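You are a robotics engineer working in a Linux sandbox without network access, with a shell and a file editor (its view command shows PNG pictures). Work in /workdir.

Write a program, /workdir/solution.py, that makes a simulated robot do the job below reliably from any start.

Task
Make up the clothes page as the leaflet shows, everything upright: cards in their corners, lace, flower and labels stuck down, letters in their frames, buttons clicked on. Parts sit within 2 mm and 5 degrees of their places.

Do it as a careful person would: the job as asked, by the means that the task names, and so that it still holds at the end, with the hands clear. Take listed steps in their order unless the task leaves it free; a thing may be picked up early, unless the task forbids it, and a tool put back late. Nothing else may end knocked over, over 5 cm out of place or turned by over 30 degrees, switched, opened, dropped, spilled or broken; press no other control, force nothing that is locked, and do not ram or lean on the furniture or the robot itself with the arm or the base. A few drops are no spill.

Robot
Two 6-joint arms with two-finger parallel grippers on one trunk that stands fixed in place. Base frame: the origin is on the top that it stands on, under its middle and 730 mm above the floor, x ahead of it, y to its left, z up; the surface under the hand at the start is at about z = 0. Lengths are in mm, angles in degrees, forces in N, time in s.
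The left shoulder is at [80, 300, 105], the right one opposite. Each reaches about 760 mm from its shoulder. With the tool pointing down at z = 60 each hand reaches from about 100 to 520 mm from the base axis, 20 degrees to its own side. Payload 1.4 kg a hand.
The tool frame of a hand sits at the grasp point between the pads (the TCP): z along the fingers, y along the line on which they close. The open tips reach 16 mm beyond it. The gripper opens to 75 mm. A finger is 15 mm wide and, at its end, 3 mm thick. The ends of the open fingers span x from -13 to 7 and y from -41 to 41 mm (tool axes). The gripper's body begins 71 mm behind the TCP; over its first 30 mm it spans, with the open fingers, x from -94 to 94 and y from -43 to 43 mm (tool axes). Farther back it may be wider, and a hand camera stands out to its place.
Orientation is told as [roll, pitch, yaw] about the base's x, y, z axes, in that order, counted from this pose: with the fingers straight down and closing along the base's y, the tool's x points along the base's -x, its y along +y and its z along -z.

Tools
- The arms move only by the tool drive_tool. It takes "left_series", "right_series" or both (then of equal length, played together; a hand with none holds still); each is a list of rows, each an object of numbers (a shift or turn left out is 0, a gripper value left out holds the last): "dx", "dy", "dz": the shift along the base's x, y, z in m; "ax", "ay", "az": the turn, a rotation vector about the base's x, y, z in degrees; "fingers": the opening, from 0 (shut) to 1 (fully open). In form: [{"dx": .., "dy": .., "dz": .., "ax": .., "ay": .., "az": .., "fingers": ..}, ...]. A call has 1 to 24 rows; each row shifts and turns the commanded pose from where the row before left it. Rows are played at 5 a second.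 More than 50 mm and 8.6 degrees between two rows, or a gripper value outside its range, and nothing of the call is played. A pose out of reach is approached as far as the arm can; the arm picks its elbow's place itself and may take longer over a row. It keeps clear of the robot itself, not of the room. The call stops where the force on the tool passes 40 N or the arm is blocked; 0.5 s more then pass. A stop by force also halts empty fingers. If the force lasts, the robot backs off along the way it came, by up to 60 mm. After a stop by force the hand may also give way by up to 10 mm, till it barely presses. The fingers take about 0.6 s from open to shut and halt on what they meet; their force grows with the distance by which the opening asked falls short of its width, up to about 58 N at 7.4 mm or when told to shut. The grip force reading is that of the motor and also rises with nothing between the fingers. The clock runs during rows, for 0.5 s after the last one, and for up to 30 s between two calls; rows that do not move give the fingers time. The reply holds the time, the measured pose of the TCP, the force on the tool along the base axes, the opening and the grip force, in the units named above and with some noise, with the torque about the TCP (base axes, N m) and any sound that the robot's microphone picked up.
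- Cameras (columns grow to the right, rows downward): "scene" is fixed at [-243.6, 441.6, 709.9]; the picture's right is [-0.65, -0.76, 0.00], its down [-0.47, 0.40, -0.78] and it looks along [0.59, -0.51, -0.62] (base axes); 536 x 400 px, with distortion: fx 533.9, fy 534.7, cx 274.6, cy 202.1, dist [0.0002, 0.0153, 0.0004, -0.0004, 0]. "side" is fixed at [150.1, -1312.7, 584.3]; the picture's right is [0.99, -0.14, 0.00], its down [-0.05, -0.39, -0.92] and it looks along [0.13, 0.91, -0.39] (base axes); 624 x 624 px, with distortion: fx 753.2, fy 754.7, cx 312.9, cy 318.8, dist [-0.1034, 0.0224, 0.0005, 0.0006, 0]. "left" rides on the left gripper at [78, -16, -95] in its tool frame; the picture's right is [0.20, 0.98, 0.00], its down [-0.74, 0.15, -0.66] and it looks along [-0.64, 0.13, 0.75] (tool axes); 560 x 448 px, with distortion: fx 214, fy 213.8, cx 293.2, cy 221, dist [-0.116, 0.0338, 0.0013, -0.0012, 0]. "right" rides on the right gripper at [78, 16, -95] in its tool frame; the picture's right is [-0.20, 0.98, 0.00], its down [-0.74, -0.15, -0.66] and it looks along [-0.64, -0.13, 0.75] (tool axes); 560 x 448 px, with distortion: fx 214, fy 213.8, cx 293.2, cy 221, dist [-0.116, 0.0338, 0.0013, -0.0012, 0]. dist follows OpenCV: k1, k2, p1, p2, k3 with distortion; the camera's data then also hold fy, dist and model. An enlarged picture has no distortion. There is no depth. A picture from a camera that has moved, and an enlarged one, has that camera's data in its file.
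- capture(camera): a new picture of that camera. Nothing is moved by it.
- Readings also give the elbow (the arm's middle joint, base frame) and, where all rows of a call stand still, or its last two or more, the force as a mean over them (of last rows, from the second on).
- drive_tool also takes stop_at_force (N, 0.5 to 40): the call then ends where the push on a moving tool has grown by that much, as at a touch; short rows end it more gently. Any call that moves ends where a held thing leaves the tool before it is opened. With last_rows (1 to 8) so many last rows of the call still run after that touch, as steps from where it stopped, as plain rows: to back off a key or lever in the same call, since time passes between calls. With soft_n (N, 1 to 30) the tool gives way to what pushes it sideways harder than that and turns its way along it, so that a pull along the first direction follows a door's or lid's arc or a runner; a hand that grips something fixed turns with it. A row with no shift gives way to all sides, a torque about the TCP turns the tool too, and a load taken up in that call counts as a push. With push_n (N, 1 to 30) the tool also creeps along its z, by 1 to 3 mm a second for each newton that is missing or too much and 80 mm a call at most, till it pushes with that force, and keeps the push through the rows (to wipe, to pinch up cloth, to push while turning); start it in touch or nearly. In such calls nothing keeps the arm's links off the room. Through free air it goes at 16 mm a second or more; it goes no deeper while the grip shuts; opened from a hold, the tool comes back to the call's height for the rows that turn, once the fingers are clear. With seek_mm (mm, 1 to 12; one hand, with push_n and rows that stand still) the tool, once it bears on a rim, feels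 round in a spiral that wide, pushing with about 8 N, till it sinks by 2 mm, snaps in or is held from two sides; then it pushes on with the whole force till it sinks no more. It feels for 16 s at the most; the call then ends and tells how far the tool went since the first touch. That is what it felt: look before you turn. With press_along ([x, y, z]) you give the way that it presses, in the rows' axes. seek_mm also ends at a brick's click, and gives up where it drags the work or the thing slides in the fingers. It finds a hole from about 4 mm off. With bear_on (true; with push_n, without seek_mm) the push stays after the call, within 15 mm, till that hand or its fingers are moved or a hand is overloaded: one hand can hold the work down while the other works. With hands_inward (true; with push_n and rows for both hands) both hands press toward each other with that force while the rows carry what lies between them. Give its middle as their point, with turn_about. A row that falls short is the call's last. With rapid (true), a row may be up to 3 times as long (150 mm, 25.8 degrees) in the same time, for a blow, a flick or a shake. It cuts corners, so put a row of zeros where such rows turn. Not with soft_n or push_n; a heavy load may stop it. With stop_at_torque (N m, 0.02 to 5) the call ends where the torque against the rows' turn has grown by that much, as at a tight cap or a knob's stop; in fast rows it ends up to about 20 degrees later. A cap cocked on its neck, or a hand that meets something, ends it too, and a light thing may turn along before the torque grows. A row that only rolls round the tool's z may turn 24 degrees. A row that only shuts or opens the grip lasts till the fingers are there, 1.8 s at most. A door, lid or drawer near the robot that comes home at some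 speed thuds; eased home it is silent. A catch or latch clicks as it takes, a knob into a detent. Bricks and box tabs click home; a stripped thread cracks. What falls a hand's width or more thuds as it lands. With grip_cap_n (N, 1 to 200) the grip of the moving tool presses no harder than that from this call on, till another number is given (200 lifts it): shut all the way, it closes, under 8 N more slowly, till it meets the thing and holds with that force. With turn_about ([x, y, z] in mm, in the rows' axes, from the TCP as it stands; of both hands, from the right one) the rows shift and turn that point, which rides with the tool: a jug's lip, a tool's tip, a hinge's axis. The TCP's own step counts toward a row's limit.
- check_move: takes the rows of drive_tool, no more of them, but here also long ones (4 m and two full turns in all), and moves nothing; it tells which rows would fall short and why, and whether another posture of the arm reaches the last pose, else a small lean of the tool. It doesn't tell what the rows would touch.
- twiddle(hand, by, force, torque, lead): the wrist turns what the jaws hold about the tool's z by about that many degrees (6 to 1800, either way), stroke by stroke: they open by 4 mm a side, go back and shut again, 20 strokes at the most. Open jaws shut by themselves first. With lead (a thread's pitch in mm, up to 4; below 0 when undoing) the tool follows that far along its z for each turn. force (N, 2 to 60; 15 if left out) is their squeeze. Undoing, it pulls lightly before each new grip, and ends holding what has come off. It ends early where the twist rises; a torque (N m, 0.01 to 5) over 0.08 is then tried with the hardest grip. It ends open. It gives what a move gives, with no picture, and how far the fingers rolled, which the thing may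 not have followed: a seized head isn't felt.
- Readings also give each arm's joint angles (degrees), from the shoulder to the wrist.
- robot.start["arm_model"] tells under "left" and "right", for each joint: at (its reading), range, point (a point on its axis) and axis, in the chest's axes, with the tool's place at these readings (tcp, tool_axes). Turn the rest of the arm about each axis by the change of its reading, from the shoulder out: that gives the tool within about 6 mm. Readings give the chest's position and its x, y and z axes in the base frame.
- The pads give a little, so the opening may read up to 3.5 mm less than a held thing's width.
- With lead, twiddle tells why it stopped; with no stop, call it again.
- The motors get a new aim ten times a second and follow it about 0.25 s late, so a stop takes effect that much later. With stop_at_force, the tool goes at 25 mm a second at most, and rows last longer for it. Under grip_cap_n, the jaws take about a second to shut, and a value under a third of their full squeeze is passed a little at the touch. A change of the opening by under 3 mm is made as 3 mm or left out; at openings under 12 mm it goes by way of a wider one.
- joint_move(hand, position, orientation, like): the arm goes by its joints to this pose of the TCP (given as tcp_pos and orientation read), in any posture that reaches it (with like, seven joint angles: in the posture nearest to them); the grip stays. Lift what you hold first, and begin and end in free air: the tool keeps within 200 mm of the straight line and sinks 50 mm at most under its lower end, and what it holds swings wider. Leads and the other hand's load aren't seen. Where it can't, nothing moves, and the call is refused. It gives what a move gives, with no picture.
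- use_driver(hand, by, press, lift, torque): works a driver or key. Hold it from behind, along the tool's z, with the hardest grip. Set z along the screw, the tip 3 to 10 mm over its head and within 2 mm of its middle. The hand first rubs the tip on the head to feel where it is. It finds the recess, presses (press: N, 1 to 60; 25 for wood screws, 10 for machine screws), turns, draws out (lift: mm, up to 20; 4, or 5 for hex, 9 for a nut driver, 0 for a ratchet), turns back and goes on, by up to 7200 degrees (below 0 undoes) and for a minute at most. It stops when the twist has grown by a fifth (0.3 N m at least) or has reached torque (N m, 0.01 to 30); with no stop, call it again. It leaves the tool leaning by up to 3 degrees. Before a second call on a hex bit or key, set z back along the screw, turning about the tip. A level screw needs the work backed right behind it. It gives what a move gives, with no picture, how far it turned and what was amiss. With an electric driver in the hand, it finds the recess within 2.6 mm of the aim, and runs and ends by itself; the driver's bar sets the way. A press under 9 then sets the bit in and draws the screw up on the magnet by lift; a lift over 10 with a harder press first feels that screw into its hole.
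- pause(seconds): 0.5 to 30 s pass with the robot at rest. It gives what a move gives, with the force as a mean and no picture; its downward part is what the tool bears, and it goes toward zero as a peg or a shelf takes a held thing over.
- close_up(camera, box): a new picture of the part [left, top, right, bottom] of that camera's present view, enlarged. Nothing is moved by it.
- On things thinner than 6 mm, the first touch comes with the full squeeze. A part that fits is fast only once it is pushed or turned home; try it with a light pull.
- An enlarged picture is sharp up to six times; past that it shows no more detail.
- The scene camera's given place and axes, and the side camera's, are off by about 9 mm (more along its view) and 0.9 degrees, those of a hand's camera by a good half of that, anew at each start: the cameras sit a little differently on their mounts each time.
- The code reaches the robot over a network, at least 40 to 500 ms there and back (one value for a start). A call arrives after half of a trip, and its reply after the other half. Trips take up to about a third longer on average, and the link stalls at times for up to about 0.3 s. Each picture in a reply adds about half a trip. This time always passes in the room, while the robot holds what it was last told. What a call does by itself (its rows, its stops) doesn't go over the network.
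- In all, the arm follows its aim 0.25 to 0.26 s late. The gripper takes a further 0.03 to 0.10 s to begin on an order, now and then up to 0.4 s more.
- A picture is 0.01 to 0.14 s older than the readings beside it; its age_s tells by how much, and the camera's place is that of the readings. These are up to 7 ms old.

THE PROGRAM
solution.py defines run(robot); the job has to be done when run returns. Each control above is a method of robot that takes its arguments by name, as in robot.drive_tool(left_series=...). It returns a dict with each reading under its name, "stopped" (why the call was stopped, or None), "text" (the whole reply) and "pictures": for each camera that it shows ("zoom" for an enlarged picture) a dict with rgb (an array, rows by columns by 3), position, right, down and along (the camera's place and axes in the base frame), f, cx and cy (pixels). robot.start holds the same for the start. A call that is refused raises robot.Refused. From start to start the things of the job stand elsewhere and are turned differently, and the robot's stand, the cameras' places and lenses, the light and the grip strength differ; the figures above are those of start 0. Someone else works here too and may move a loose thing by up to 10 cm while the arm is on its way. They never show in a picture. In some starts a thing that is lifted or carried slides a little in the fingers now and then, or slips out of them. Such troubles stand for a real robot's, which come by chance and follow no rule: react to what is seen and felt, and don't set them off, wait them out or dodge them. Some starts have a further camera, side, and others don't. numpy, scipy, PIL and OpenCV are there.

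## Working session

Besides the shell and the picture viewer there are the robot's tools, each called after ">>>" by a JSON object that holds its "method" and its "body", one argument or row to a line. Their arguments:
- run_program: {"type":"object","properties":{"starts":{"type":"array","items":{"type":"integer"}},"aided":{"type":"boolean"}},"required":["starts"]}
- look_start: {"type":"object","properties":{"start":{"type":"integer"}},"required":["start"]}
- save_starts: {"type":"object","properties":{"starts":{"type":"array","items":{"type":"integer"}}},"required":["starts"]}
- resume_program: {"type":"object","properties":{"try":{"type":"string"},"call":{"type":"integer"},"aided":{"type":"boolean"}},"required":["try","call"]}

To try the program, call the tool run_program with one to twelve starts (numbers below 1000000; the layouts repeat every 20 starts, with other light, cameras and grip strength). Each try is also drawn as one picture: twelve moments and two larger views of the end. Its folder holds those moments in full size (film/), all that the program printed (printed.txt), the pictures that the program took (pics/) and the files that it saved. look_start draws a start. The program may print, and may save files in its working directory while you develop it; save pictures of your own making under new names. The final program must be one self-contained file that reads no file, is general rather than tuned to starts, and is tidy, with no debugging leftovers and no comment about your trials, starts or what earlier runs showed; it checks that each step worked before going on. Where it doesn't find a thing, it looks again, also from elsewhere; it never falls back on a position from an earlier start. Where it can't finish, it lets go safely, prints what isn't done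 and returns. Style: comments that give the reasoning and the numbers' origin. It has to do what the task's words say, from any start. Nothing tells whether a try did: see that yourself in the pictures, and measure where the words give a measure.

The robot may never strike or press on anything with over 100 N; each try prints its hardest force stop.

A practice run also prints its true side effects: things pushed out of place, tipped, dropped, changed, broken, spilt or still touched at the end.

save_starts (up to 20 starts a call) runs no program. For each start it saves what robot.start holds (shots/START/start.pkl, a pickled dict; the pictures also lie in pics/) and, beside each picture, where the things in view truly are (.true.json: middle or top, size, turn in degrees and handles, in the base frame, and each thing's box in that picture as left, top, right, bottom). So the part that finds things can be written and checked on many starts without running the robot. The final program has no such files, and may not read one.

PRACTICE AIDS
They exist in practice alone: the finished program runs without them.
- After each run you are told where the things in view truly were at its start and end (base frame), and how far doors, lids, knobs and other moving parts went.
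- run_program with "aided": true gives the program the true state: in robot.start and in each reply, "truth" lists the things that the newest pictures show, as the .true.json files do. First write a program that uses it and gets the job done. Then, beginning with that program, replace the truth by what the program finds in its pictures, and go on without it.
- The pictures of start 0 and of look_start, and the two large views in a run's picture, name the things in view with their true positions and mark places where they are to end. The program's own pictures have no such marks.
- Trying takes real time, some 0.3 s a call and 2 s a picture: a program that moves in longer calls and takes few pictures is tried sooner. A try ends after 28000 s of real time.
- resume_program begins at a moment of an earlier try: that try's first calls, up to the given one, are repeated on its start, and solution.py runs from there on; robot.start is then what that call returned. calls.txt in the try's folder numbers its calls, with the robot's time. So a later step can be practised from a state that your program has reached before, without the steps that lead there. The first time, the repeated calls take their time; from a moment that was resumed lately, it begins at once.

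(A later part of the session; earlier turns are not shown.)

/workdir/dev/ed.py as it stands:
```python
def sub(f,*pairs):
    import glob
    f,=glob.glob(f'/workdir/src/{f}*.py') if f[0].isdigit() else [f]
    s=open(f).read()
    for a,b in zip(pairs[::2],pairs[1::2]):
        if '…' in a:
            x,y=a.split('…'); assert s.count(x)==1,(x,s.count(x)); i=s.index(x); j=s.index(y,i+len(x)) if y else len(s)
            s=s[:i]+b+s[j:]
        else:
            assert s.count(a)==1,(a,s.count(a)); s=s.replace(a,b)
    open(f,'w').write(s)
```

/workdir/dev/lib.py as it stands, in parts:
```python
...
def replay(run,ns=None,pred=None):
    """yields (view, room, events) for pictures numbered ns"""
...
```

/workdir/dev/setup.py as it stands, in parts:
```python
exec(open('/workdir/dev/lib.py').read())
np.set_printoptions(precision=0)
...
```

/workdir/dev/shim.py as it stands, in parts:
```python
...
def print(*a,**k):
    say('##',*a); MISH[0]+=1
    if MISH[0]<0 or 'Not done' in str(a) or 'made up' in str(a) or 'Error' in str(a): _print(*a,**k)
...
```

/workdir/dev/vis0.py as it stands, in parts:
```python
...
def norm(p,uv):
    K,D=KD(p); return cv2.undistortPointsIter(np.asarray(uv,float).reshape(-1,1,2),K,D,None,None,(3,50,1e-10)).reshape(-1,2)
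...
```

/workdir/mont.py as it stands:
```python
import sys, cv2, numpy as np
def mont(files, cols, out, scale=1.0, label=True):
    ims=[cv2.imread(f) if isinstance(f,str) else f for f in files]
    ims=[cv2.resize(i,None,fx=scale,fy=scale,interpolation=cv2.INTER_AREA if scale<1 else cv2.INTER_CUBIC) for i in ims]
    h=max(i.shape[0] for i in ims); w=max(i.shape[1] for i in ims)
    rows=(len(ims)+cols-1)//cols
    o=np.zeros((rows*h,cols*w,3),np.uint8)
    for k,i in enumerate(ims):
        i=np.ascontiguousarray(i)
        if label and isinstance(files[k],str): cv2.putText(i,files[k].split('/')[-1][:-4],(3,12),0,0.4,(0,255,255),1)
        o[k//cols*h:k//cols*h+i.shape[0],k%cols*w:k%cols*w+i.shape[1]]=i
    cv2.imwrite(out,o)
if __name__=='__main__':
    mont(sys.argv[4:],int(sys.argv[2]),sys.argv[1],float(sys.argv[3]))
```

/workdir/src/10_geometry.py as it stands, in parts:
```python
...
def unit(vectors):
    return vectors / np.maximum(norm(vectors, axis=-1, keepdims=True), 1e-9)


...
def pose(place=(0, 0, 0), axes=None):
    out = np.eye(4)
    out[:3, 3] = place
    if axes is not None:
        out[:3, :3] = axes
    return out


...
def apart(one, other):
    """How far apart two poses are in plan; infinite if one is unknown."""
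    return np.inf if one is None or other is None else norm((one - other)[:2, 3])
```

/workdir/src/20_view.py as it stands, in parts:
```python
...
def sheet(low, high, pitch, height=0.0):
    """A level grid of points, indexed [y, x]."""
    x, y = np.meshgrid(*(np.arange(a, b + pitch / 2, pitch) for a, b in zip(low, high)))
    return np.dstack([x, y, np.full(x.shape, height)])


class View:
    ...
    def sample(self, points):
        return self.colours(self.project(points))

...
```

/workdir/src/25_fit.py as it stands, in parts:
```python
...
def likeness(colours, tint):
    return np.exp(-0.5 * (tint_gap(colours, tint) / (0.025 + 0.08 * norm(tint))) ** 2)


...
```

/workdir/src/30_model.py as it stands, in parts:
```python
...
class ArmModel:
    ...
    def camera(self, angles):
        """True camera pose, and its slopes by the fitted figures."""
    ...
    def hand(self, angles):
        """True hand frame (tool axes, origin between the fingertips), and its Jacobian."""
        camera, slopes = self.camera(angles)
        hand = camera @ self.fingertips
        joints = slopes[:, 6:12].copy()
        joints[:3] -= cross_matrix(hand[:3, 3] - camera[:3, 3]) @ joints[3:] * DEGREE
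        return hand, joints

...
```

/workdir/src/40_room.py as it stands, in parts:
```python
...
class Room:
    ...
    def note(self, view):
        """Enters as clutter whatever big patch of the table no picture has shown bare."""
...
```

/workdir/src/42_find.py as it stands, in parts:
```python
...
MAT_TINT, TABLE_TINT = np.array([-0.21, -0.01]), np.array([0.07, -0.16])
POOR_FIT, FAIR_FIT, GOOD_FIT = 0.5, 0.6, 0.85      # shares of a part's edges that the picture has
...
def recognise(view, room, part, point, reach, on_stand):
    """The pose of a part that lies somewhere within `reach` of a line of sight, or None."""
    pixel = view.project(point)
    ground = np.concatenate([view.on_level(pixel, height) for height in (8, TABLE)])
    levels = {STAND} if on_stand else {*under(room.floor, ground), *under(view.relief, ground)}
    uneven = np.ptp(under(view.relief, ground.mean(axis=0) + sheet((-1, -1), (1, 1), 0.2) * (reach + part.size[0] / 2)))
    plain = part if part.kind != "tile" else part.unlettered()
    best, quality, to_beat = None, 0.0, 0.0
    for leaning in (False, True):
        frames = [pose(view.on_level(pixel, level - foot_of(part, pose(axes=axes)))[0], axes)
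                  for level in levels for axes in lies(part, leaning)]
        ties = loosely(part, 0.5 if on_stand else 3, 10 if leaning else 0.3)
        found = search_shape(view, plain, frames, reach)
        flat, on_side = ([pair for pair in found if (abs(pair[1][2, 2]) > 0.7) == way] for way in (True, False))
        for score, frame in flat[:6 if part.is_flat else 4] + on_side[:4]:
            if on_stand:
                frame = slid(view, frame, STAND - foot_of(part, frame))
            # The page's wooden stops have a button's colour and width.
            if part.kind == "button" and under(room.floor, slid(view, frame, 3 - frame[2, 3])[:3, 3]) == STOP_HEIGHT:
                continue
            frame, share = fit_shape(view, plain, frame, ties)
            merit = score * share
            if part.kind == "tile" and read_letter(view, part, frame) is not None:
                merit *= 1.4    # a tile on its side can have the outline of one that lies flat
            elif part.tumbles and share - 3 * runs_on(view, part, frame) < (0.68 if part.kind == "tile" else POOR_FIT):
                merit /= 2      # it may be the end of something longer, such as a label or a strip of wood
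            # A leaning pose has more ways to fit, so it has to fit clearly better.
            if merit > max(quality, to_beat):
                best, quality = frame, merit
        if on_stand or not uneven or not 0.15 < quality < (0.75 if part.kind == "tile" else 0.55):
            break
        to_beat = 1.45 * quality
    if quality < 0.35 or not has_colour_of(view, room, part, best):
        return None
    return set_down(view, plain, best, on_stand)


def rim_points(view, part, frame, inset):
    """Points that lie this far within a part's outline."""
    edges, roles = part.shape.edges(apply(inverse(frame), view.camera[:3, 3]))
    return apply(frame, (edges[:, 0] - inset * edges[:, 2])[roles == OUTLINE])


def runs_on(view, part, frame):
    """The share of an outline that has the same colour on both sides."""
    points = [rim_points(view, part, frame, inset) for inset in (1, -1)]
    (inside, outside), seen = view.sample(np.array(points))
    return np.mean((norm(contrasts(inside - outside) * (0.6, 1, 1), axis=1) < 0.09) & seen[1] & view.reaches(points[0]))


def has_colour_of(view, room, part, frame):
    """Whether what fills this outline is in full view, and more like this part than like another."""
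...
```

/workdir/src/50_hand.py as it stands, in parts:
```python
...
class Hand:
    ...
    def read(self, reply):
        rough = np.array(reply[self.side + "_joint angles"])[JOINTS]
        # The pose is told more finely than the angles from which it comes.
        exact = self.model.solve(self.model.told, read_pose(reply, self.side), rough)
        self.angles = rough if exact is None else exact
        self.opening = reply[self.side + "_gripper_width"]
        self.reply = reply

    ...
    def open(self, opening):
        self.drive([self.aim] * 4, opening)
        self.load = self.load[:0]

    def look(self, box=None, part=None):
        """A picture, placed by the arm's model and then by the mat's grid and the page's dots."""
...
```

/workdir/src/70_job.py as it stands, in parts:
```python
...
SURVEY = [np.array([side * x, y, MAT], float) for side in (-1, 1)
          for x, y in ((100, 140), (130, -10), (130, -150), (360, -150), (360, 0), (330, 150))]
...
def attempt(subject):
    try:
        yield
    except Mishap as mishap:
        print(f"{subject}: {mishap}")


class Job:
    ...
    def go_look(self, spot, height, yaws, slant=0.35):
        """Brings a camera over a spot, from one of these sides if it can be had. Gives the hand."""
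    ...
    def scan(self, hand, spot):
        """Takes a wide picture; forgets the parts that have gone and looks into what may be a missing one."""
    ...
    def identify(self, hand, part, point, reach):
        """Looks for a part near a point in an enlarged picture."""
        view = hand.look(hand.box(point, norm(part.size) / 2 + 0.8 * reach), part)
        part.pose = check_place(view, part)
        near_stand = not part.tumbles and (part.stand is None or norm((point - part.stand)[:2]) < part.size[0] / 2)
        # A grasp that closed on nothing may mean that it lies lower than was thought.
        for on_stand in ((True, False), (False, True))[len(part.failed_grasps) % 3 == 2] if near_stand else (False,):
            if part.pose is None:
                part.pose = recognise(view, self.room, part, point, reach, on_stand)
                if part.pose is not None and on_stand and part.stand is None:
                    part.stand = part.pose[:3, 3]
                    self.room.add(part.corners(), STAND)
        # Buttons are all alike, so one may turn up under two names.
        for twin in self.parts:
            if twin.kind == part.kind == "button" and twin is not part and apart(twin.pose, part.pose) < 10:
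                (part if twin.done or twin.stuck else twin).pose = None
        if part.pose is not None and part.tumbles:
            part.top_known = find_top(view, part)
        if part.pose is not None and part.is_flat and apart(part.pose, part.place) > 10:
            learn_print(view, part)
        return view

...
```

```bash
cd /workdir && cat > dev/recstat.py <<'E'
# usage: recstat.py kinds run... : best score/share/runs_on of each recognise call
exec(open('/workdir/dev/lib.py').read())
kinds=sys.argv[1].split(',')
_fs,_ss=fit_shape,search_shape
L=[];S=[]
def fit_shape(v,p,F,*a):
    r=_fs(v,p,F,*a)
    if S:
        s=min(S,key=lambda x:norm(x[1][:3,:3]-F[:3,:3])*100+norm(x[1][:3,3]-F[:3,3]))[0]; L.append((s*r[1],s,r[1],r[0]))
    return r
def search_shape(*a):
    r=_ss(*a); S[:]=r; return r
_sd=set_down
def set_down(*a):
    S.clear(); return _sd(*a)
for run in [os.path.basename(d) for a in sys.argv[2:] for d in sorted(glob.glob(f'/workdir/runs/{a}*'))]:
  for v,room,ev in replay(run,pred=lambda c,ev:any(e['kind']=='rec' and e['part'].split()[-1] in kinds and (e['marks'] is None or not len(e['marks'])) for e in ev)):
    for e in ev:
      if e['kind']=='rec':
        L.clear(); F=recognise(v,room,v.part,*e['args'])
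        if not L: continue
        m,s,sh,G=max(L,key=lambda x:x[0])
        if m>.2: print(run[:3],run[9:],v.n,e['part'][:6],int(e['args'][2]),f'm{m:.2f} s{s:.2f} sh{sh:.2f} ro{runs_on(v,v.part,G):.2f} c{int(has_colour_of(v,room,v.part,G))}',G[:3,3].round().astype(int),G[2,2].round(1),'' if F is not None else 'NO')
E
timeout 500 python dev/recstat.py flower 022 020 | cut -c1-90
```

```text
022 40 65 flower 1 m0.62 s0.73 sh0.85 ro0.01 c1 [-194  -79   11] 1.0 
022 40 266 flower 1 m0.74 s0.76 sh0.98 ro0.01 c1 [-195  -79   11] 1.0 
022 41 54 flower 1 m0.21 s0.38 sh0.57 ro0.52 c0 [-290    5   11] 1.0 NO
022 41 54 flower 0 m0.22 s0.38 sh0.57 ro0.57 c1 [-306   32    7] 1.0 NO
022 41 62 flower 1 m0.62 s0.66 sh0.94 ro0.02 c1 [-194  -79   11] 1.0 
022 41 267 flower 1 m0.55 s0.72 sh0.77 ro0.02 c1 [-195  -79   11] 1.0 
022 42 54 flower 1 m0.21 s0.38 sh0.57 ro0.56 c1 [-302   30   11] 1.0 NO
022 42 63 flower 1 m0.56 s0.62 sh0.90 ro0.00 c0 [-195  -79   11] 1.0 NO
022 42 63 flower 0 m0.60 s0.61 sh0.98 ro0.00 c0 [-197  -79    3] 1.0 NO
022 42 70 flower 1 m0.44 s0.52 sh0.85 ro0.19 c1 [-194  -79   11] 1.0 
022 42 276 flower 1 m0.74 s0.74 sh1.00 ro0.00 c1 [-195  -79   11] 1.0 
022 44 65 flower 1 m0.56 s0.72 sh0.78 ro0.01 c1 [-194  -79   11] 1.0 
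022 44 270 flower 1 m0.76 s0.76 sh1.00 ro0.01 c1 [-195  -79   11] 1.0 
022 48 64 flower 1 m0.73 s0.74 sh0.99 ro0.00 c1 [-194  -79   11] 1.0 
022 48 261 flower 1 m0.77 s0.77 sh1.00 ro0.01 c1 [-195  -79   11] 1.0 
022 49 70 flower 1 m0.32 s0.52 sh0.62 ro0.45 c1 [-195  -80   11] 1.0 NO
022 49 70 flower 0 m0.33 s0.52 sh0.62 ro0.47 c1 [-190  -75    5] 1.0 NO
022 49 281 flower 1 m0.38 s0.62 sh0.62 ro0.15 c1 [-195  -79   11] 1.0 
022 49 370 flower 1 m0.75 s0.75 sh1.00 ro0.00 c1 [-195  -80   11] 1.0 
022 52 60 flower 1 m0.48 s0.62 sh0.78 ro0.00 c0 [-195  -79   11] 1.0 NO
022 52 60 flower 0 m0.62 s0.62 sh1.00 ro0.00 c0 [-197  -79    4] 1.0 NO
022 52 70 flower 1 m0.32 s0.51 sh0.63 ro0.42 c1 [-195  -80   11] 1.0 NO
022 52 70 flower 0 m0.33 s0.51 sh0.65 ro0.48 c1 [-190  -75    5] 1.0 NO
022 52 185 flower 0 m0.38 s0.46 sh0.82 ro0.12 c1 [101 201  77] 0.5 
022 55 63 flower 1 m0.47 s0.63 sh0.75 ro0.00 c0 [-194  -79   11] 1.0 NO
022 55 63 flower 0 m0.62 s0.64 sh0.97 ro0.00 c0 [-197  -79    3] 1.0 NO
022 55 73 flower 1 m0.32 s0.51 sh0.62 ro0.45 c1 [-195  -79   11] 1.0 NO
022 55 73 flower 0 m0.33 s0.51 sh0.65 ro0.44 c1 [-190  -75    5] 1.0 NO
022 55 74 flower 1 m0.22 s0.35 sh0.62 ro0.55 c1 [-308   -6   11] 1.0 NO
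022 55 74 flower 0 m0.20 s0.37 sh0.54 ro0.62 c1 [-306    2    4] 1.0 NO
022 55 179 flower 1 m0.39 s0.62 sh0.63 ro0.10 c1 [-195  -79   11] 1.0 
022 55 276 flower 1 m0.66 s0.71 sh0.93 ro0.01 c1 [-195  -79   11] 1.0 
020 23 64 flower 1 m0.60 s0.72 sh0.83 ro0.01 c1 [-194  -79   11] 1.0 
020 23 256 flower 1 m0.75 s0.75 sh1.00 ro0.04 c1 [-194  -79   11] 1.0 
020 25 61 flower 1 m0.74 s0.76 sh0.97 ro0.00 c1 [-195  -79   11] 1.0 
020 25 291 flower 1 m0.55 s0.72 sh0.78 ro0.06 c1 [-195  -79   11] 1.0 
020 25 314 flower 1 m0.72 s0.72 sh1.00 ro0.03 c1 [-194  -80   11] 1.0 
020 25 338 flower 0 m0.72 s0.72 sh1.00 ro0.00 c1 [ 9 36 10] 1.0 
020 25 341 flower 0 m0.67 s0.67 sh1.00 ro0.02 c1 [ 9 34 13] 1.0 
020 25 816 flower 0 m0.60 s0.64 sh0.95 ro0.05 c1 [14 35  8] 1.0 
020 25 819 flower 0 m0.64 s0.68 sh0.95 ro0.02 c1 [14 35  8] 1.0 
020 26 57 flower 1 m0.71 s0.76 sh0.93 ro0.02 c1 [-195  -79   11] 1.0 
020 26 261 flower 1 m0.76 s0.76 sh1.00 ro0.00 c1 [-195  -79   11] 1.0 
020 27 62 flower 1 m0.50 s0.69 sh0.72 ro0.02 c1 [-194  -79   11] 1.0 
020 27 267 flower 1 m0.73 s0.74 sh0.98 ro0.02 c1 [-195  -79   11] 1.0 
020 27 302 flower 0 m0.43 s0.56 sh0.77 ro0.07 c1 [-2 27 17] 0.9 
020 27 841 flower 0 m0.67 s0.67 sh1.00 ro0.00 c1 [ 2 31 10] 1.0 
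020 27 844 flower 0 m0.67 s0.67 sh1.00 ro0.01 c1 [ 1 30 13] 1.0 
020 30 63 flower 1 m0.67 s0.71 sh0.94 ro0.00 c1 [-194  -79   11] 1.0 
020 30 301 flower 1 m0.75 s0.75 sh1.00 ro0.01 c1 [-195  -80   11] 1.0 
020 30 331 flower 0 m0.62 s0.66 sh0.93 ro0.00 c1 [ 2 31  8] 1.0 
020 30 334 flower 0 m0.72 s0.72 sh1.00 ro0.01 c1 [ 2 29 13] 1.0 
020 30 963 flower 0 m0.67 s0.67 sh0.99 ro0.01 c1 [ 2 29 13] 1.0 
020 30 966 flower 0 m0.68 s0.68 sh1.00 ro0.01 c1 [ 2 29 13] 1.0 
020 36 57 flower 0 m0.20 s0.37 sh0.54 ro0.53 c1 [-307   31    6] 1.0 NO
020 36 66 flower 1 m0.53 s0.69 sh0.77 ro0.02 c1 [-194  -79   11] 1.0 
020 36 274 flower 1 m0.75 s0.76 sh0.98 ro0.01 c1 [-195  -79   11] 1.0 
020 38 68 flower 1 m0.56 s0.71 sh0.79 ro0.00 c1 [-195  -79   11] 1.0 
020 38 294 flower 1 m0.46 s0.70 sh0.66 ro0.06 c1 [-195  -79   11] 1.0 
020 39 62 flower 1 m0.58 s0.71 sh0.82 ro0.00 c1 [-194  -79   11] 1.0 
020 39 279 flower 1 m0.76 s0.76 sh1.00 ro0.01 c1 [-195  -79   11] 1.0 
020 39 301 flower 1 m0.66 s0.78 sh0.85 ro0.00 c1 [-195  -80   11] 1.0 
```

```bash
cd /workdir && timeout 550 python dev/recstat.py lace,label,card 022 020 > /tmp/flat.txt; wc -l /tmp/flat.txt; awk '{m=0; for(i=1;i<=NF;i++){ if($i ~ /^m0/) m=substr($i,2); if($i ~ /^ro/) r=substr($i,3)}; if ((m<0.6 && m>0.28) || (r>0.1 && m>0.28)) print}' /tmp/flat.txt | cut -c1-90 | head -70
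```

```text
267 /tmp/flat.txt
022 40 50 black  1 m0.32 s0.39 sh0.82 ro0.60 c0 [-22 174   6] 1.0 NO
022 40 51 grey l 1 m0.29 s0.38 sh0.77 ro0.57 c0 [-24 174   6] 1.0 NO
022 40 53 grey l 0 m0.29 s0.50 sh0.58 ro0.27 c0 [-313   38    4] 1.0 NO
022 40 54 black  1 m0.29 s0.48 sh0.60 ro0.25 c0 [-312   37    6] 1.0 NO
022 40 54 black  0 m0.30 s0.49 sh0.60 ro0.27 c0 [-313   38    5] 1.0 NO
022 40 55 style  1 m0.52 s0.68 sh0.77 ro0.27 c1 [-205   19    5] 1.0 
022 41 51 grey l 1 m0.31 s0.46 sh0.67 ro0.27 c0 [-312   37    6] 1.0 NO
022 41 51 grey l 0 m0.31 s0.47 sh0.65 ro0.28 c0 [-313   38    4] 1.0 NO
022 41 52 black  1 m0.32 s0.47 sh0.68 ro0.25 c0 [-312   37    6] 1.0 NO
022 41 52 black  0 m0.34 s0.48 sh0.70 ro0.23 c0 [-313   38    4] 1.0 NO
022 41 74 brands 1 m0.56 s0.56 sh1.00 ro0.00 c0 [-330  116    5] 1.0 NO
022 41 74 brands 0 m0.53 s0.53 sh1.00 ro0.00 c0 [-328  120    1] 1.0 NO
022 41 75 floral 1 m0.56 s0.56 sh1.00 ro0.00 c0 [-330  116    5] 1.0 NO
022 41 75 floral 0 m0.52 s0.52 sh1.00 ro0.00 c0 [-328  120    1] 1.0 NO
022 41 85 black  0 m0.32 s0.48 sh0.67 ro0.28 c0 [294 144   6] 0.9 NO
022 41 86 grey l 0 m0.33 s0.49 sh0.68 ro0.27 c0 [293 143   7] 0.9 NO
022 41 94 black  1 m0.59 s0.60 sh0.98 ro0.00 c1 [175   1   6] 1.0 
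022 42 51 grey l 1 m0.31 s0.48 sh0.65 ro0.23 c0 [-312   37    6] 1.0 NO
022 42 51 grey l 0 m0.33 s0.49 sh0.67 ro0.27 c0 [-314   38    4] 1.0 NO
022 42 52 black  1 m0.29 s0.49 sh0.58 ro0.27 c0 [-312   37    6] 1.0 NO
022 42 52 black  0 m0.31 s0.49 sh0.63 ro0.27 c0 [-314   38    4] 1.0 NO
022 42 53 style  1 m0.48 s0.69 sh0.70 ro0.00 c1 [-207   16    5] 1.0 
022 42 62 lace 1 m0.59 s0.62 sh0.94 ro0.00 c0 [-310  -79    5] 1.0 NO
022 42 62 lace 0 m0.59 s0.61 sh0.98 ro0.00 c1 [-311  -79    3] 1.0 
022 42 79 brands 1 m0.59 s0.59 sh1.00 ro0.00 c0 [-330  116    5] 1.0 NO
022 42 79 brands 0 m0.54 s0.54 sh1.00 ro0.00 c0 [-328  120    1] 1.0 NO
022 42 80 floral 0 m0.55 s0.55 sh1.00 ro0.00 c0 [-328  120    1] 1.0 NO
022 42 90 grey l 0 m0.29 s0.42 sh0.68 ro0.30 c0 [131 158   7] 0.9 NO
022 42 98 grey l 1 m0.58 s0.59 sh0.98 ro0.00 c1 [260   1   6] 1.0 
022 42 109 red la 1 m0.45 s0.45 sh1.00 ro0.00 c0 [344   1   6] 1.0 NO
022 42 109 red la 0 m0.45 s0.45 sh1.00 ro0.00 c0 [344   7   1] 1.0 NO
022 44 51 grey l 1 m0.30 s0.49 sh0.60 ro0.25 c0 [-311   37    6] 1.0 NO
022 44 51 grey l 0 m0.29 s0.50 sh0.58 ro0.23 c0 [-312   38    2] 1.0 NO
022 44 52 black  1 m0.30 s0.49 sh0.62 ro0.25 c0 [-311   37    6] 1.0 NO
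022 44 52 black  0 m0.30 s0.50 sh0.60 ro0.23 c0 [-312   38    2] 1.0 NO
022 44 53 style  1 m0.54 s0.69 sh0.79 ro0.28 c1 [-205   18    5] 1.0 
022 44 87 grey l 0 m0.29 s0.48 sh0.60 ro0.15 c0 [225 151   6] 0.9 NO
022 48 50 black  0 m0.49 s0.52 sh0.95 ro0.22 c0 [ 73 136   7] 0.9 NO
022 48 51 grey l 0 m0.40 s0.49 sh0.83 ro0.30 c0 [ 70 140   7] 0.9 NO
022 48 52 black  1 m0.33 s0.53 sh0.63 ro0.40 c0 [-299  107    6] 1.0 NO
022 48 53 grey l 1 m0.35 s0.53 sh0.65 ro0.40 c0 [-298  107    6] 1.0 NO
022 48 85 black  0 m0.33 s0.46 sh0.72 ro0.15 c0 [249 164   8] 0.9 NO
022 48 86 grey l 0 m0.35 s0.47 sh0.75 ro0.17 c0 [249 164   7] 0.9 NO
022 49 48 black  1 m0.29 s0.49 sh0.58 ro0.43 c0 [-298  107    6] 1.0 NO
022 49 88 grey l 1 m0.59 s0.59 sh1.00 ro0.00 c1 [260   1   6] 1.0 
022 52 51 lace 0 m0.36 s0.55 sh0.66 ro0.21 c1 [-205   36    2] 1.0 
022 52 87 grey l 1 m0.59 s0.59 sh1.00 ro0.02 c1 [260   1   6] 1.0 
022 55 48 black  0 m0.33 s0.48 sh0.70 ro0.33 c0 [ 32 140   6] 0.9 NO
022 55 49 grey l 0 m0.35 s0.48 sh0.73 ro0.33 c0 [ 32 140   6] 0.9 NO
022 55 95 grey l 1 m0.58 s0.58 sh1.00 ro0.02 c1 [260   1   6] 1.0 
020 23 51 black  1 m0.30 s0.54 sh0.57 ro0.40 c0 [-299  107    6] 1.0 NO
020 23 51 black  0 m0.29 s0.49 sh0.59 ro0.13 c0 [-308  110   -6] 1.0 NO
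020 23 52 grey l 1 m0.30 s0.53 sh0.57 ro0.42 c0 [-299  107    6] 1.0 NO
020 23 53 grey l 1 m0.33 s0.46 sh0.71 ro0.17 c0 [-298   24    6] 1.0 NO
020 23 53 grey l 0 m0.30 s0.49 sh0.62 ro0.18 c0 [-314   38    4] 1.0 NO
020 23 54 black  1 m0.33 s0.47 sh0.71 ro0.15 c0 [-298   24    6] 1.0 NO
020 23 54 black  0 m0.29 s0.50 sh0.58 ro0.20 c0 [-314   38    4] 1.0 NO
020 23 55 style  1 m0.35 s0.54 sh0.65 ro0.00 c0 [-207   16    6] 1.0 NO
020 23 55 style  0 m0.44 s0.47 sh0.93 ro0.00 c0 [-207   17    0] 1.0 NO
020 23 56 floral 1 m0.42 s0.44 sh0.95 ro0.00 c0 [-205   16    6] 1.0 NO
020 23 56 floral 0 m0.47 s0.47 sh0.98 ro0.01 c0 [-207   17    0] 1.0 NO
020 23 91 grey l 1 m0.58 s0.58 sh1.00 ro0.02 c1 [260   1   6] 1.0 
020 23 105 red la 1 m0.55 s0.55 sh1.00 ro0.00 c0 [345   1   6] 1.0 NO
020 23 105 red la 0 m0.55 s0.55 sh1.00 ro0.00 c0 [344   6   1] 1.0 NO
020 25 51 black  1 m0.30 s0.51 sh0.58 ro0.42 c0 [-299  107    6] 1.0 NO
020 25 82 red la 0 m0.34 s0.47 sh0.73 ro0.15 c1 [229 160   8] 0.9 NO
020 25 83 black  0 m0.34 s0.49 sh0.70 ro0.20 c0 [229 160   8] 0.9 NO
020 25 84 grey l 1 m0.51 s0.65 sh0.78 ro0.00 c1 [260   1   6] 1.0 
020 26 49 black  1 m0.30 s0.50 sh0.60 ro0.37 c0 [-300  107    6] 1.0 NO
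020 26 50 grey l 1 m0.29 s0.52 sh0.56 ro0.38 c0 [-300  107    6] 1.0 NO
```

```bash
cd /workdir && cat > /tmp/e.py <<'E'
exec(open('/workdir/dev/ed.py').read())
sub('42','''            elif part.tumbles and share - 3 * runs_on(view, part, frame) < (0.68 if part.kind == "tile" else POOR_FIT):
                merit /= 2      # it may be the end of something longer, such as a label or a strip of wood''',
'''            elif by_outline and share - 3 * runs_on(view, part, frame) < (0.68 if part.kind == "tile" else POOR_FIT):
                merit /= 2      # it may be the end of something bigger, such as a card or a strip of wood''',
'''    best, quality, to_beat = None, 0.0, 0.0
''','''    by_outline = not len(plain.marks) and part.kind != "flower"
    best, quality, to_beat = None, 0.0, 0.0
''',
'''    if quality < 0.35 or not''','''    # Petals make a ragged outline, so less is asked of the flower.
    if quality < (0.29 if part.kind == "flower" else 0.35) or not''')
sub('70','''    def scan(self, hand, spot):…        for part, point in candidates''','''    def scan(self, hand, spot, afresh=False):
        """Takes a wide picture; forgets the parts that have gone and looks into what may be a missing one.
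        A scan made `afresh` forgets all loose parts in view, in case one was taken for another."""
        view = hand.look()
        self.room.note(view)
        for part in self.parts:
            if part.pose is not None and not part.done and unit(view.camera[:3, 3] - part.pose[:3, 3])[2] > 0.64:
                colours, seen = view.sample(part.pose[:3, 3] + sheet((-4, -4), (4, 4), 1).reshape(-1, 3))
                gone = likeness(colours.mean(axis=0), MAT_TINT) > 0.5 and colours.std(axis=0).max() < 0.1
                if seen.all() and (gone or (afresh and norm(part.pose[:3, 3] - spot) < 120)):
                    part.pose = None
''',
'''                if part.pose is not None and on_stand and part.stand is None:''','''                if on_stand and part.stand is None and shows_whole(view, part):''',
'''        if part.pose is not None and part.is_flat and apart(part.pose, part.place) > 10:''','''        if part.is_flat and shows_whole(view, part) and apart(part.pose, part.place) > 10:''',
'''        for yaws, spot in itertools.product(((-60, 60), (0,)), sorted(…                if part.pose is not None:
                    self.inspect''','''        spots = sorted([last] + SURVEY, key=lambda spot: norm(spot - last))
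        for afresh, spot in itertools.product((False, True), spots):
            if part.pose is not None:
                return
            with attempt(part.name):
                self.scan(self.go_look(spot, 190, (0,) if afresh else (-60, 60)), spot, afresh)
''')
sub('42','''def runs_on(''','''def shows_whole(view, part):
    return part.pose is not None and view.sample(rim_points(view, part, part.pose, -3))[1].mean() > 0.93


def runs_on(''')
E
python /tmp/e.py && cat src/65_move.py
```

```text
# ---------------------------------------------------------------------------------------------
# One move of one part
# ---------------------------------------------------------------------------------------------

# Newtons. Cards buckle and the flower crushes in a hard grip; a button must not slip as it is pushed on.
GRIPS = {"card": 12, "lace": 15, "flower": 12, "label": 25, "tile": 30, "button": 50}
LAST_DROP = 5.5      # mm; four times the hand's scatter in height, so that no glue touches too early
GLUE_PRESS, CLICK_PRESSES = 9, (10, 14, 18, 22, 26, 30)


class Handling:
    def __init__(self, part, move):
        self.part, self.move, self.hand = part, move, move.hand
        self.held = None       # the part's pose in the hand frame
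        self.taken_at = None

    def carry_out(self):
        try:
            self.take()
            if self.move.final:
                self.put()
            else:
                self.lay(self.move.target @ self.move.grasp, foot_of(self.part, self.move.target), self.move.release)
        except Mishap:
            self.part.failed_grasps.append(self.move.index)
            self.get_clear()
            raise

    def take(self):
        hand, part, move = self.hand, self.part, self.move
        goal = move.source @ move.grasp @ move.skew
        hand.travel(raised(goal, HOVER), move.width + 2 * move.slack)
        hand.settle(raised(goal, part.corners()[:, 2].max() + 9 - goal[2, 3]))
        seen, share = track(hand.look(WIDE_BOX, part), part, part.pose, loosely(part, 0.2, 0.3),
                            np.outer((-3, 0, 3), UP), 8)
        if share < POOR_FIT:
            raise Mishap("it is not where it was seen")
        source, part.pose = seen @ inverse(part.pose) @ move.source, seen
        if not hand.settle_within(source @ move.grasp @ move.skew, min(1.3, move.slack / 2), 0.7 if part.is_flat else 1):
            raise Mishap("the fingers do not get round it")
        hand.shut(GRIPS[part.kind])
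        if not -4 < hand.opening - move.width < 2:
            raise Mishap(f"the fingers closed to {hand.opening} mm on its {move.width} mm")

        # The pads have centred and squared it, and it still lies at its known height.
        view, frame, meant = hand.look(JAWS_BOX, part), hand.frame(), inverse(move.grasp)
        guess = frame @ moved(meant, gap(meant, inverse(frame) @ source) * (1, 0, 1, 0, 1, 0))
        ties = firmness([9, 0.5, 9, 1, 9, 1], frame[:3, :3]) + loosely(part, 0.2, 3 if part.tumbles else 0.4)
        seen, share = track(view, part, guess, ties, np.zeros((1, 3)), 3)
        self.held = inverse(frame) @ (guess if share < POOR_FIT else seen)
        self.taken_at = frame, foot_of(part, part.pose), move.slack
        hand.load, part.pose = part.corners(self.held), None
        hand.lift(HOVER)

    def holds(self):
        return self.held is not None and self.hand.opening > self.move.width - 5

    def watch(self, box=JAWS_BOX, aloft=True):
        """The held part's pose in the hand frame, by a new picture."""
        hand, part = self.hand, self.part
        if not self.holds():
            raise Mishap("it slipped out of the fingers")
        view, frame = hand.look(box, part), hand.frame()
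        guess, axes = frame @ self.held, frame[:3, :3]
        free = np.repeat([1, 0.01 if part.kind == "flower" else 1], 3)
        seen, share = track(view, part, guess, firmness(free * (1, 0.5, 0.6 if part.is_flat else 0.2, 0.5, 1, 0.5), axes))
        if share < (GOOD_FIT if aloft else POOR_FIT):
            # It may have slid or swung between the pads; the farther, the clearer that has to show.
            # Size alone is no sign of that: it must have shifted by a millimetre in the picture.
            other, more = track(view, part, guess, firmness(free * (5, 0.5, 4, 0.5, 15, 0.5), axes),
                                np.outer(range(-30, 31, 5), axes[:, 1]), 12)
            shift = norm(view.project(part.corners(other)) - view.project(part.corners(guess)), axis=1).mean()
            if shift > view.focal[0] / 100 and more - norm(gap(guess, other)) / 130 > max(FAIR_FIT, share + 0.05):
                seen, share, self.held = other, more, inverse(frame) @ other
        if share < POOR_FIT:
            raise Mishap("it can't be made out between the fingers")
        return inverse(frame) @ seen

    def put(self):
        hand, part = self.hand, self.part
        place = self.move.target
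        if part.base:
            # What it is glued on has a little play; half way suits both that and the page.
            place = moved(place, gap(part.place, part.base.pose @ inverse(part.base.place) @ part.place)
                          * (0.5, 0.5, 0, 0, 0, 0.5))
        hand.travel(raised(place @ self.move.grasp, HOVER))
        hand.clicks = 0
        for _ in range(3):
            if self.seat(place, self.line_up(place)):
                break
            hand.lift(12)
        else:
            raise Mishap("it does not go in")
        self.let_go(self.move.release)
        if part.base and part.is_flat:
            self.press_down(place)

    def line_up(self, place):
        """Brings the part to just over its place, from where lower() will land it. Gives its height."""
        hand, part = self.hand, self.part
        meets = 0 if part.base else STUD_HEIGHT if part.kind == "button" else RIM_HEIGHT
        hand.settle(raised(place, meets + 9) @ inverse(self.watch(WIDE_BOX)))
        held = self.watch()
        for allowed in np.linspace(0.6, 1.1, 7):
            if headroom(hand.room.heights(), place @ inverse(held), np.vstack([jaws(self.move.width), BODY])) < -0.7:
                raise Mishap("it sits so in the fingers that they would touch down first")
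            hand.settle_within(moved(raised(place, meets), -LAST_DROP * hand.descent()) @ inverse(held),
                               0.45 if part.base else 0.55, 3)
            held = self.watch()
            now = hand.frame() @ held
            height = now[2, 3] - place[2, 3]
            miss = gap(moved(now, hand.descent() * (height - meets)), place)
            if norm(miss[:2]) < allowed and (part.tumbles or abs(miss[5]) < allowed):
                return height
        raise Mishap("it can't be lined up with its place")

    def seat(self, place, height):
        """Lands the part and presses it home. Gives False if it came down on a rim or a stud."""
        hand, part = self.hand, self.part
        part.stuck = part.base is not None      # glue holds from the first touch
        hand.lower(height + 4)
        resting = hand.aim
        hand.press(resting, GLUE_PRESS if part.base else 3)
        hand.press(resting, -2)
        if part.base:
            part.fast = True
            return True
        part.stuck = part.kind == "button" and hand.clicks > 0
        if not part.stuck:
            held = self.watch(aloft=False)
            miss = gap(place, hand.frame() @ held)
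            if norm(miss[:2]) > 1.5 or miss[2] > (2.2 if part.kind == "button" else 1.3):
                return False
        if part.kind == "button":
            part.stuck = True
            for force in CLICK_PRESSES:
                hand.press(resting, force)
                if hand.clicks:
                    break
            hand.press(resting, 0)
            part.fast = hand.clicks > 0
        return True

    def let_go(self, slack):
        self.hand.open(self.move.width + 2 * slack)
        self.part.pose, self.held = self.hand.frame() @ self.held, None
        self.hand.lift(HOVER)

    def press_down(self, place):
        """Presses a glued part down with the fingertips."""
        hand = self.hand
        hand.open(6)
        resting = hand.touch(touching(place @ self.move.grasp, place[:3, 3] + UP * self.part.size[2] / 2))
        hand.press(resting, GLUE_PRESS)
        hand.press(resting, -2)
        hand.lift(HOVER)

    def lay(self, goal, level, slack):
        """Sets the part down on that level, with the hand at about this pose."""
        hand = self.hand
        goal = raised(goal, level - foot_of(self.part, goal @ self.held))
        hand.travel(raised(goal, HOVER))
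        # A stand is narrow; elsewhere some millimetres don't matter.
        hand.settle_within(moved(goal, -7 * hand.descent()), 4 if self.part.tumbles else 1, 3)
        hand.lower(hand.frame()[2, 3] - goal[2, 3] + 1.5)
        self.let_go(slack)

    def get_clear(self):
        """After a mishap: what is still held goes back to where it lay, and the hand rises."""
        hand, part = self.hand, self.part
        for _ in range(3):
            try:
                if self.holds() and not part.stuck:
                    hand.lift(20)
                # By now empty fingers have had the time to shut.
                if self.holds() and not part.stuck:
                    self.lay(*self.taken_at)
                elif self.held is not None:
                    self.let_go(self.move.release)
                else:
                    hand.open(max(hand.opening + 4, self.move.width + 2 * self.move.slack))
                    hand.lift(HOVER)
                return
            except Mishap as mishap:
                print(f"{part.name}: {mishap}")
```

```bash
cd /workdir && cat src/50_hand.py
```

```text
# ---------------------------------------------------------------------------------------------
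# One arm with its gripper and camera
# ---------------------------------------------------------------------------------------------

# The motors hold like springs of 80 N m/rad (arm) and 10 N m/rad (wrist); here in N mm/degree^2.
STIFFNESS = np.array([80, 80, 80, 10, 10, 10]) * 1000 * DEGREE ** 2
# A joint sticks until its aim is this many degrees ahead of it.
FRICTION = np.array([0.3, 0.65, 0.43, 0.45, 0.45, 0.35])
LAG = np.array([0.25, -0.63, -0.14, 0.18, 0.44, 0.35])      # angles less aim after settle(), sag included
EASE = np.array([0.14, -0.63, -0.44, 0.32, 0.26, 0.23])     # this much back from there, no joint tends to slip
SHOULDER = np.eye(6)[1]
HOVER = 35
DRAG_PRESS = 6       # N; the joints' friction takes up to half of it
ROW_KEYS = ("dx", "dy", "dz", "ax", "ay", "az")
# Parts of a hand camera's picture: all that is clear of the gripper; the jaws with the page
# before them; the fingertips alone.
WIDE_BOX, JAWS_BOX, TIPS_BOX = (130, 20, 460, 284), (190, 90, 410, 266), (240, 155, 360, 251)


class Mishap(Exception):
    """A step did not go as planned, so the hand has to get clear and look again."""


def pointing(place, yaw, tilt=0.0, lean=0.0):
    """Hand pose. At yaw 0 the jaws close along X and the camera looks on from -Y; a positive
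    tilt lowers the camera's side."""
    down = np.array([[0, -1, 0], [-1, 0, 0], [0, 0, -1.0]])
    return pose(place, rot(0, 0, yaw) @ rot(0, lean, 0) @ rot(tilt, 0, 0) @ down)


def touching(hand, spot):
    """The hand pose shifted so that the lowest part of the shut fingertips is at a spot."""
    tips = apply(hand, [(x, y, 0) for x in (FINGER_FRONT, FINGER_BACK) for y in (-2, 2)])
    return moved(hand, spot - tips[tips[:, 2] < tips[:, 2].min() + 0.5].mean(axis=0))


class Hand:
    def __init__(self, robot, side, room):
        self.robot, self.side, self.room = robot, side, room
        self.outward = 1 if side == "right" else -1
        self.model = ArmModel(robot.start, side)
        self.lens = View(robot.start["pictures"][side], np.eye(4))
        self.white = np.ones(3, np.float32)
        self.read(robot.start)
        self.reset_aim()
        self.lag = LAG.copy()
        self.drift = np.eye(4)           # true pose = drift @ modelled pose, hereabouts
        self.views = []                  # the pictures taken hereabouts
        self.load = np.zeros((0, 3))     # corners of the held part, in the hand frame
        self.clicks = 0
        self.parked = False

    def call(self, control, **arguments):
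        reply = getattr(self.robot, control)(**arguments)
        self.clicks += any(sound in reply["text"] for sound in ("click", "snap"))
        return reply

    def read(self, reply):
        rough = np.array(reply[self.side + "_joint angles"])[JOINTS]
        # The pose is told more finely than the angles from which it comes.
        exact = self.model.solve(self.model.told, read_pose(reply, self.side), rough)
        self.angles = rough if exact is None else exact
        self.opening = reply[self.side + "_gripper_width"]
        self.reply = reply

    def reset_aim(self):
        """Where the motors are told to be is kept as angles, and as the pose that the rows add up to."""
        self.aim, self.command = self.angles.copy(), self.model.told(self.angles)[0]

    def frame(self):
        return self.drift @ self.model.hand(self.angles)[0]

    def foot(self):
        """Where the arm stands."""
        return apply(self.model.stand(), self.model.points[0])[:2]

    def drive(self, path, opening=None, **options):
        """Leads the motors' aim through these angles, one row each."""
        rows = []
        for angles in path:
            step = gap(self.command, self.model.told(angles)[0])
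            count = int(max(norm(step[:3]) / 49, norm(step[3:]) / 8.5)) + 1
            # Rows are played to 0.1 mm and 0.01 degrees; what is rounded off goes into the next one.
            shift, turn = np.round(step[:3] / count, 1), np.round(step[3:] / count, 2)
            rows += [dict(zip(ROW_KEYS, np.r_[shift / 1000, turn].tolist())) for _ in range(count)]
            self.command = moved(self.command, np.r_[shift, turn] * count)
        if opening is not None:
            rows[0]["fingers"] = float(np.clip(opening / FULL_OPENING, 0, 1))
        self.parked = False
        for first in range(0, len(rows), 24):
            self.read(self.call("drive_tool", **{self.side + "_series": rows[first:first + 24]}, **options))
            trouble = self.reply["stopped"] or next((key for key in self.reply if "out of reach" in key), None)
            if trouble:
                # Either ends the call, with the motors' aim set to where they are.
                self.reset_aim()
                raise Mishap(trouble)
        self.aim = np.array(path[-1])

    def travel(self, goal, opening=None):
        """Goes to a pose in free air, by the joints, lifted at the shoulder over what is in the way."""
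        self.drift, self.views = np.eye(4), []
        end = self.model.postures(goal)[0]
        step = gap(self.model.hand(self.aim)[0], goal)
        count = int(max(norm(step[:3]) / 35, np.abs(end - self.aim).max() / 7.5, norm(step[3:]) / 7.5)) + 2
        path = np.linspace(self.aim, end, 3 * count + 1)
        hands, slopes = zip(*map(self.model.hand, path))
        points = np.vstack([jaws(max(self.opening, opening or 0)), BODY, self.load])
        short = np.clip(14 - headroom(grown(self.room.heights(), 10), hands, points), 0, 80)
        lift = np.minimum(np.maximum.accumulate(short), np.maximum.accumulate(short[::-1])[::-1])
        lift = maximum_filter1d(lift, 7) / np.minimum(np.array(slopes)[:, 2, 1], -3)
        path += np.outer(lift, SHOULDER)
        # A degree less at the elbow takes the hand some 4 mm farther from the arm's own shoulder.
        path[1:, 2] -= maximum_filter1d(np.maximum(15 - self.model.shoulder_room(path[1:]), 0), 7) / 3.5
        path = list(path[::3])
        self.drive(path[:int(lift[0] < -1)] + path + [end] * 2, opening)
        if np.abs(self.angles - end).max() > 8:
            self.reset_aim()
            raise Mishap(f"the {self.side} arm fell short of its goal")

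    def settle(self, goal):
        """Goes to a nearby pose. Friction leaves each joint short by the same angle every time
        that it comes from the same side, so all of them come in slowly from a posture 25 mm up."""
        angles = self.model.solve(self.model.hand, inverse(self.drift) @ goal, self.angles)
        if angles is None or (angles < self.model.low).any() or (angles > self.model.high).any():
            raise Mishap(f"the {self.side} arm does not reach")
        slopes = self.model.hand(angles)[1]
        back = np.array([1.2, -2.5, -1.5, 0, 0, 1.5])
        back[3:5] = -np.linalg.solve(slopes[:2, 3:5], slopes[:2] @ back)
        ramp = angles - self.lag + np.outer((1, 0.7, 0.45, 0.27, 0.15, 0.06, 0, 0, 0), back)
        self.drive([*np.linspace(self.aim, ramp[0], int(abs(ramp[0] - self.aim).max() / 3.5) + 2)[1:], ramp[0], *ramp])
        self.lag += 0.2 * np.clip(self.angles - angles, -0.7, 0.7)

    def settle_within(self, goal, across, up):
        """The hand comes to rest about half a millimetre off, anew each time. So it settles again
        and again, asking a little less each time; gives whether it got near enough."""
        for leeway in np.linspace(1, 1.9, 10):
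            self.settle(goal)
            miss = gap(self.frame(), goal)
            if norm(miss[:2]) < across * leeway and abs(miss[2]) < up * leeway:
                return True
            if miss[2] < -6:
                break      # it stands on something
        return False

    def lift(self, height):
        """Goes straight up. Each joint's aim first takes up its friction, so that all start together."""
        start = self.model.hand(self.angles)[0]
        ends = [raised(start, height * share) for share in (0, 0.1, 0.25, 0.45, 0.7, 1)]
        path = self.model.postures(ends)
        path = np.clip(path + self.angles - path[0], self.model.low + 1, self.model.high - 1)
        self.drive(path + FRICTION * np.clip((path[-1] - path[0]) * HOVER / height, -1, 1))

    def lower(self, depth):
        """Lets the hand down by the shoulder alone; the other joints stick and add no error."""
        start = self.angles - self.lag + EASE * (1 - SHOULDER)
        goal = start - depth * SHOULDER / self.model.hand(self.angles)[1][2, 1]
        self.drive([*np.linspace(start, goal, int(depth / 8) + 2)[1:], goal, goal])

    def descent(self):
        """The step that a millimetre of lower() makes."""
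        slopes = self.model.hand(self.angles)[1][:, 1]
        return slopes / -slopes[2]

    def press(self, resting, force):
        """Winds the motors' springs up from the aim `resting`, so that they push straight down."""
        goal = resting - force * self.model.hand(self.angles)[1][2] / STIFFNESS
        self.drive([*np.linspace(self.aim, goal, 4)[1:], goal, goal, goal])

    def touch(self, goal):
        """Sets the fingertips down on something. Gives the aim with which they rest on it."""
        self.settle(moved(goal, -6 * self.descent()))
        self.lower(self.frame()[2, 3] - goal[2, 3] + 4)
        return self.aim

    def drag(self, start, shift):
        """Draws a thing along under the fingertips, which grip it better than the table does."""
        self.travel(raised(start, HOVER), 0)
        self.look(WIDE_BOX)
        self.press(self.touch(start), DRAG_PRESS)
        path = self.model.postures([moved(inverse(self.drift) @ start, shift * share) for share in np.linspace(0, 1, 18)])
        self.drive([angles - DRAG_PRESS * self.model.hand(angles)[1][2] / STIFFNESS for angles in path])
        self.drive(np.linspace(self.aim, self.angles, 4))
        self.lift(HOVER)

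    def shut(self, force):
        """The jolt of the jaws frees the stuck joints, so the motors are first told to stay where they are."""
        self.drive([self.angles - self.lag + EASE] * 5, 0, grip_cap_n=force)

    def open(self, opening):
        self.drive([self.aim] * 4, opening)
        self.load = self.load[:0]

    def look(self, box=None, part=None):
        """A picture, placed by the arm's model and then by the mat's grid and the page's dots."""
        if box is None:
            picture = self.call("capture", camera=self.side)["pictures"][self.side]
        else:
            picture = self.call("close_up", camera=self.side, box=[int(edge) for edge in box])["pictures"]["zoom"]
        model = self.model
        camera, slopes = model.camera(self.angles)
        view = View(picture, self.drift @ camera)
        view.white, view.relief = self.white, self.room.heights(without=part)
        hide_gripper(view, model.fingertips, self.opening)
        if len(model.sightings) < 5 and not find_page(view):
            return view
        scatter = model.scatter(slopes)
        doubt = np.linalg.inv(self.views[-1].ties) if self.views else slopes @ model.doubt @ slopes.T + 4 * scatter
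        view.ties = np.linalg.inv(doubt + scatter)
        # Once the page has been seen, it counts rather than the mat, on which it may have shifted.
        if not any(earlier.dots for earlier in self.views):
            view.bars = fit_grid(view)
        view.dots = fit_dots(view, find_dots(view, 104))
        if not self.views and (view.dots > 30 or view.bars > 24):
            model.learn(self.angles, view.camera)
        self.drift = view.camera @ inverse(model.camera(self.angles)[0])
        self.views.append(view)
        return view

    def box(self, spot, radius):
        """The part of the picture that shows this much round a spot."""
        pixels = self.lens.project(spot + radius * np.c_[circle(8), np.zeros(8)], self.frame() @ inverse(self.model.fingertips))
        low, high = pixels.min(axis=0) - 8, pixels.max(axis=0) + 8
        half = self.lens.size / 2 * np.clip(((high - low) / self.lens.size).max(), 1 / 6, 0.7)
        middle = np.clip((low + high) / 2, half, self.lens.size - half)
        return np.r_[middle - half, middle + half]

    def vantage(self, spot, height, yaws, slant=0.35):
        """(cost, hand pose) for looking down on a spot, past the fingers, from about this height,
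        slant and one of these sides; the cost is infinite if there is no such pose."""
        eye = inverse(self.model.fingertips)[:3, 3]
        hands, costs = [], []
        for yaw, turn, tilt in itertools.product(yaws, range(-45, 46, 15), range(-20, 41, 10)):
            axes, ahead = pointing(spot, yaw + turn, tilt)[:3, :3], rot(0, 0, yaw + turn)[:, 1]
            for back, extra in itertools.product((-0.1, 0.15, 0.35, 0.55, 0.8, 1.1), (0, -25, 25, 50)):
                if 2 < np.degrees(np.arctan(back)) - tilt < 24:
                    hands.append(pose(spot + (height + extra) * (UP - back * ahead) - axes @ eye, axes))
                    costs.append(abs(turn) / 4 + abs(tilt) / 2 + 40 * abs(back - slant) + abs(extra) / 2)
        room = headroom(grown(self.room.heights(), 10), hands, np.vstack([jaws(12), jaws(FULL_OPENING), BODY]))
        costs = np.where((self.model.spare(hands) > 4) & (room > 15), costs, np.inf)
        return costs.min(), hands[costs.argmin()]

    def calibrate(self):
        """Looks at the page from all round, which shows the arm's errors, and at the fingertips."""
        out, whites = self.outward, []
        for x, y, z, yaw, tilt, lean in ((50, -40, 80, 10, 0, 0), (20, -50, 65, 0, 0, 0), (70, -20, 65, 50, 10, 8),
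                                         (60, 0, 50, 95, 25, 0), (50, 20, 50, 135, 0, -8), (30, 0, 40, 90, -10, 0),
                                         (20, -20, 40, 40, 25, -10), (10, -30, 50, -40, -5, 10),
                                         (0, -10, 50, -55, 20, 0), (0, 0, 35, 0, 25, 0)):
            goal = pointing((out * x, y, z if self.model.sightings else 80), out * yaw, tilt, out * lean)
            nearer = [moved(goal, (out * 8 * k, -6 * k, 0)) for k in range(25)]
            reached = self.model.spare(nearer) > 4
            if reached.any():
                self.travel(nearer[reached.argmax()], 12)
                view = self.look(WIDE_BOX)
                if view.dots > 30:
                    whites.append(page_white(view))
        if len(whites) < 5:
            raise Mishap(f"the {self.side} camera does not find the page")
        self.white = np.median(whites, axis=0)
        self.model.fingertips = inverse(moved(np.eye(4), self.model.errors[14:])) @ self.model.fingertips
        self.travel(pointing((-14 + out * 43, -72, 27), 0), 38)
        self.model.fingertips = measure_fingertips(self.look(TIPS_BOX), self.model.fingertips, self.opening)

    def park(self):
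        if not self.parked:
            self.travel(pointing((*self.foot() + (self.outward * 150, 150), 120), -self.outward * 45, 15))
            self.parked = True
```

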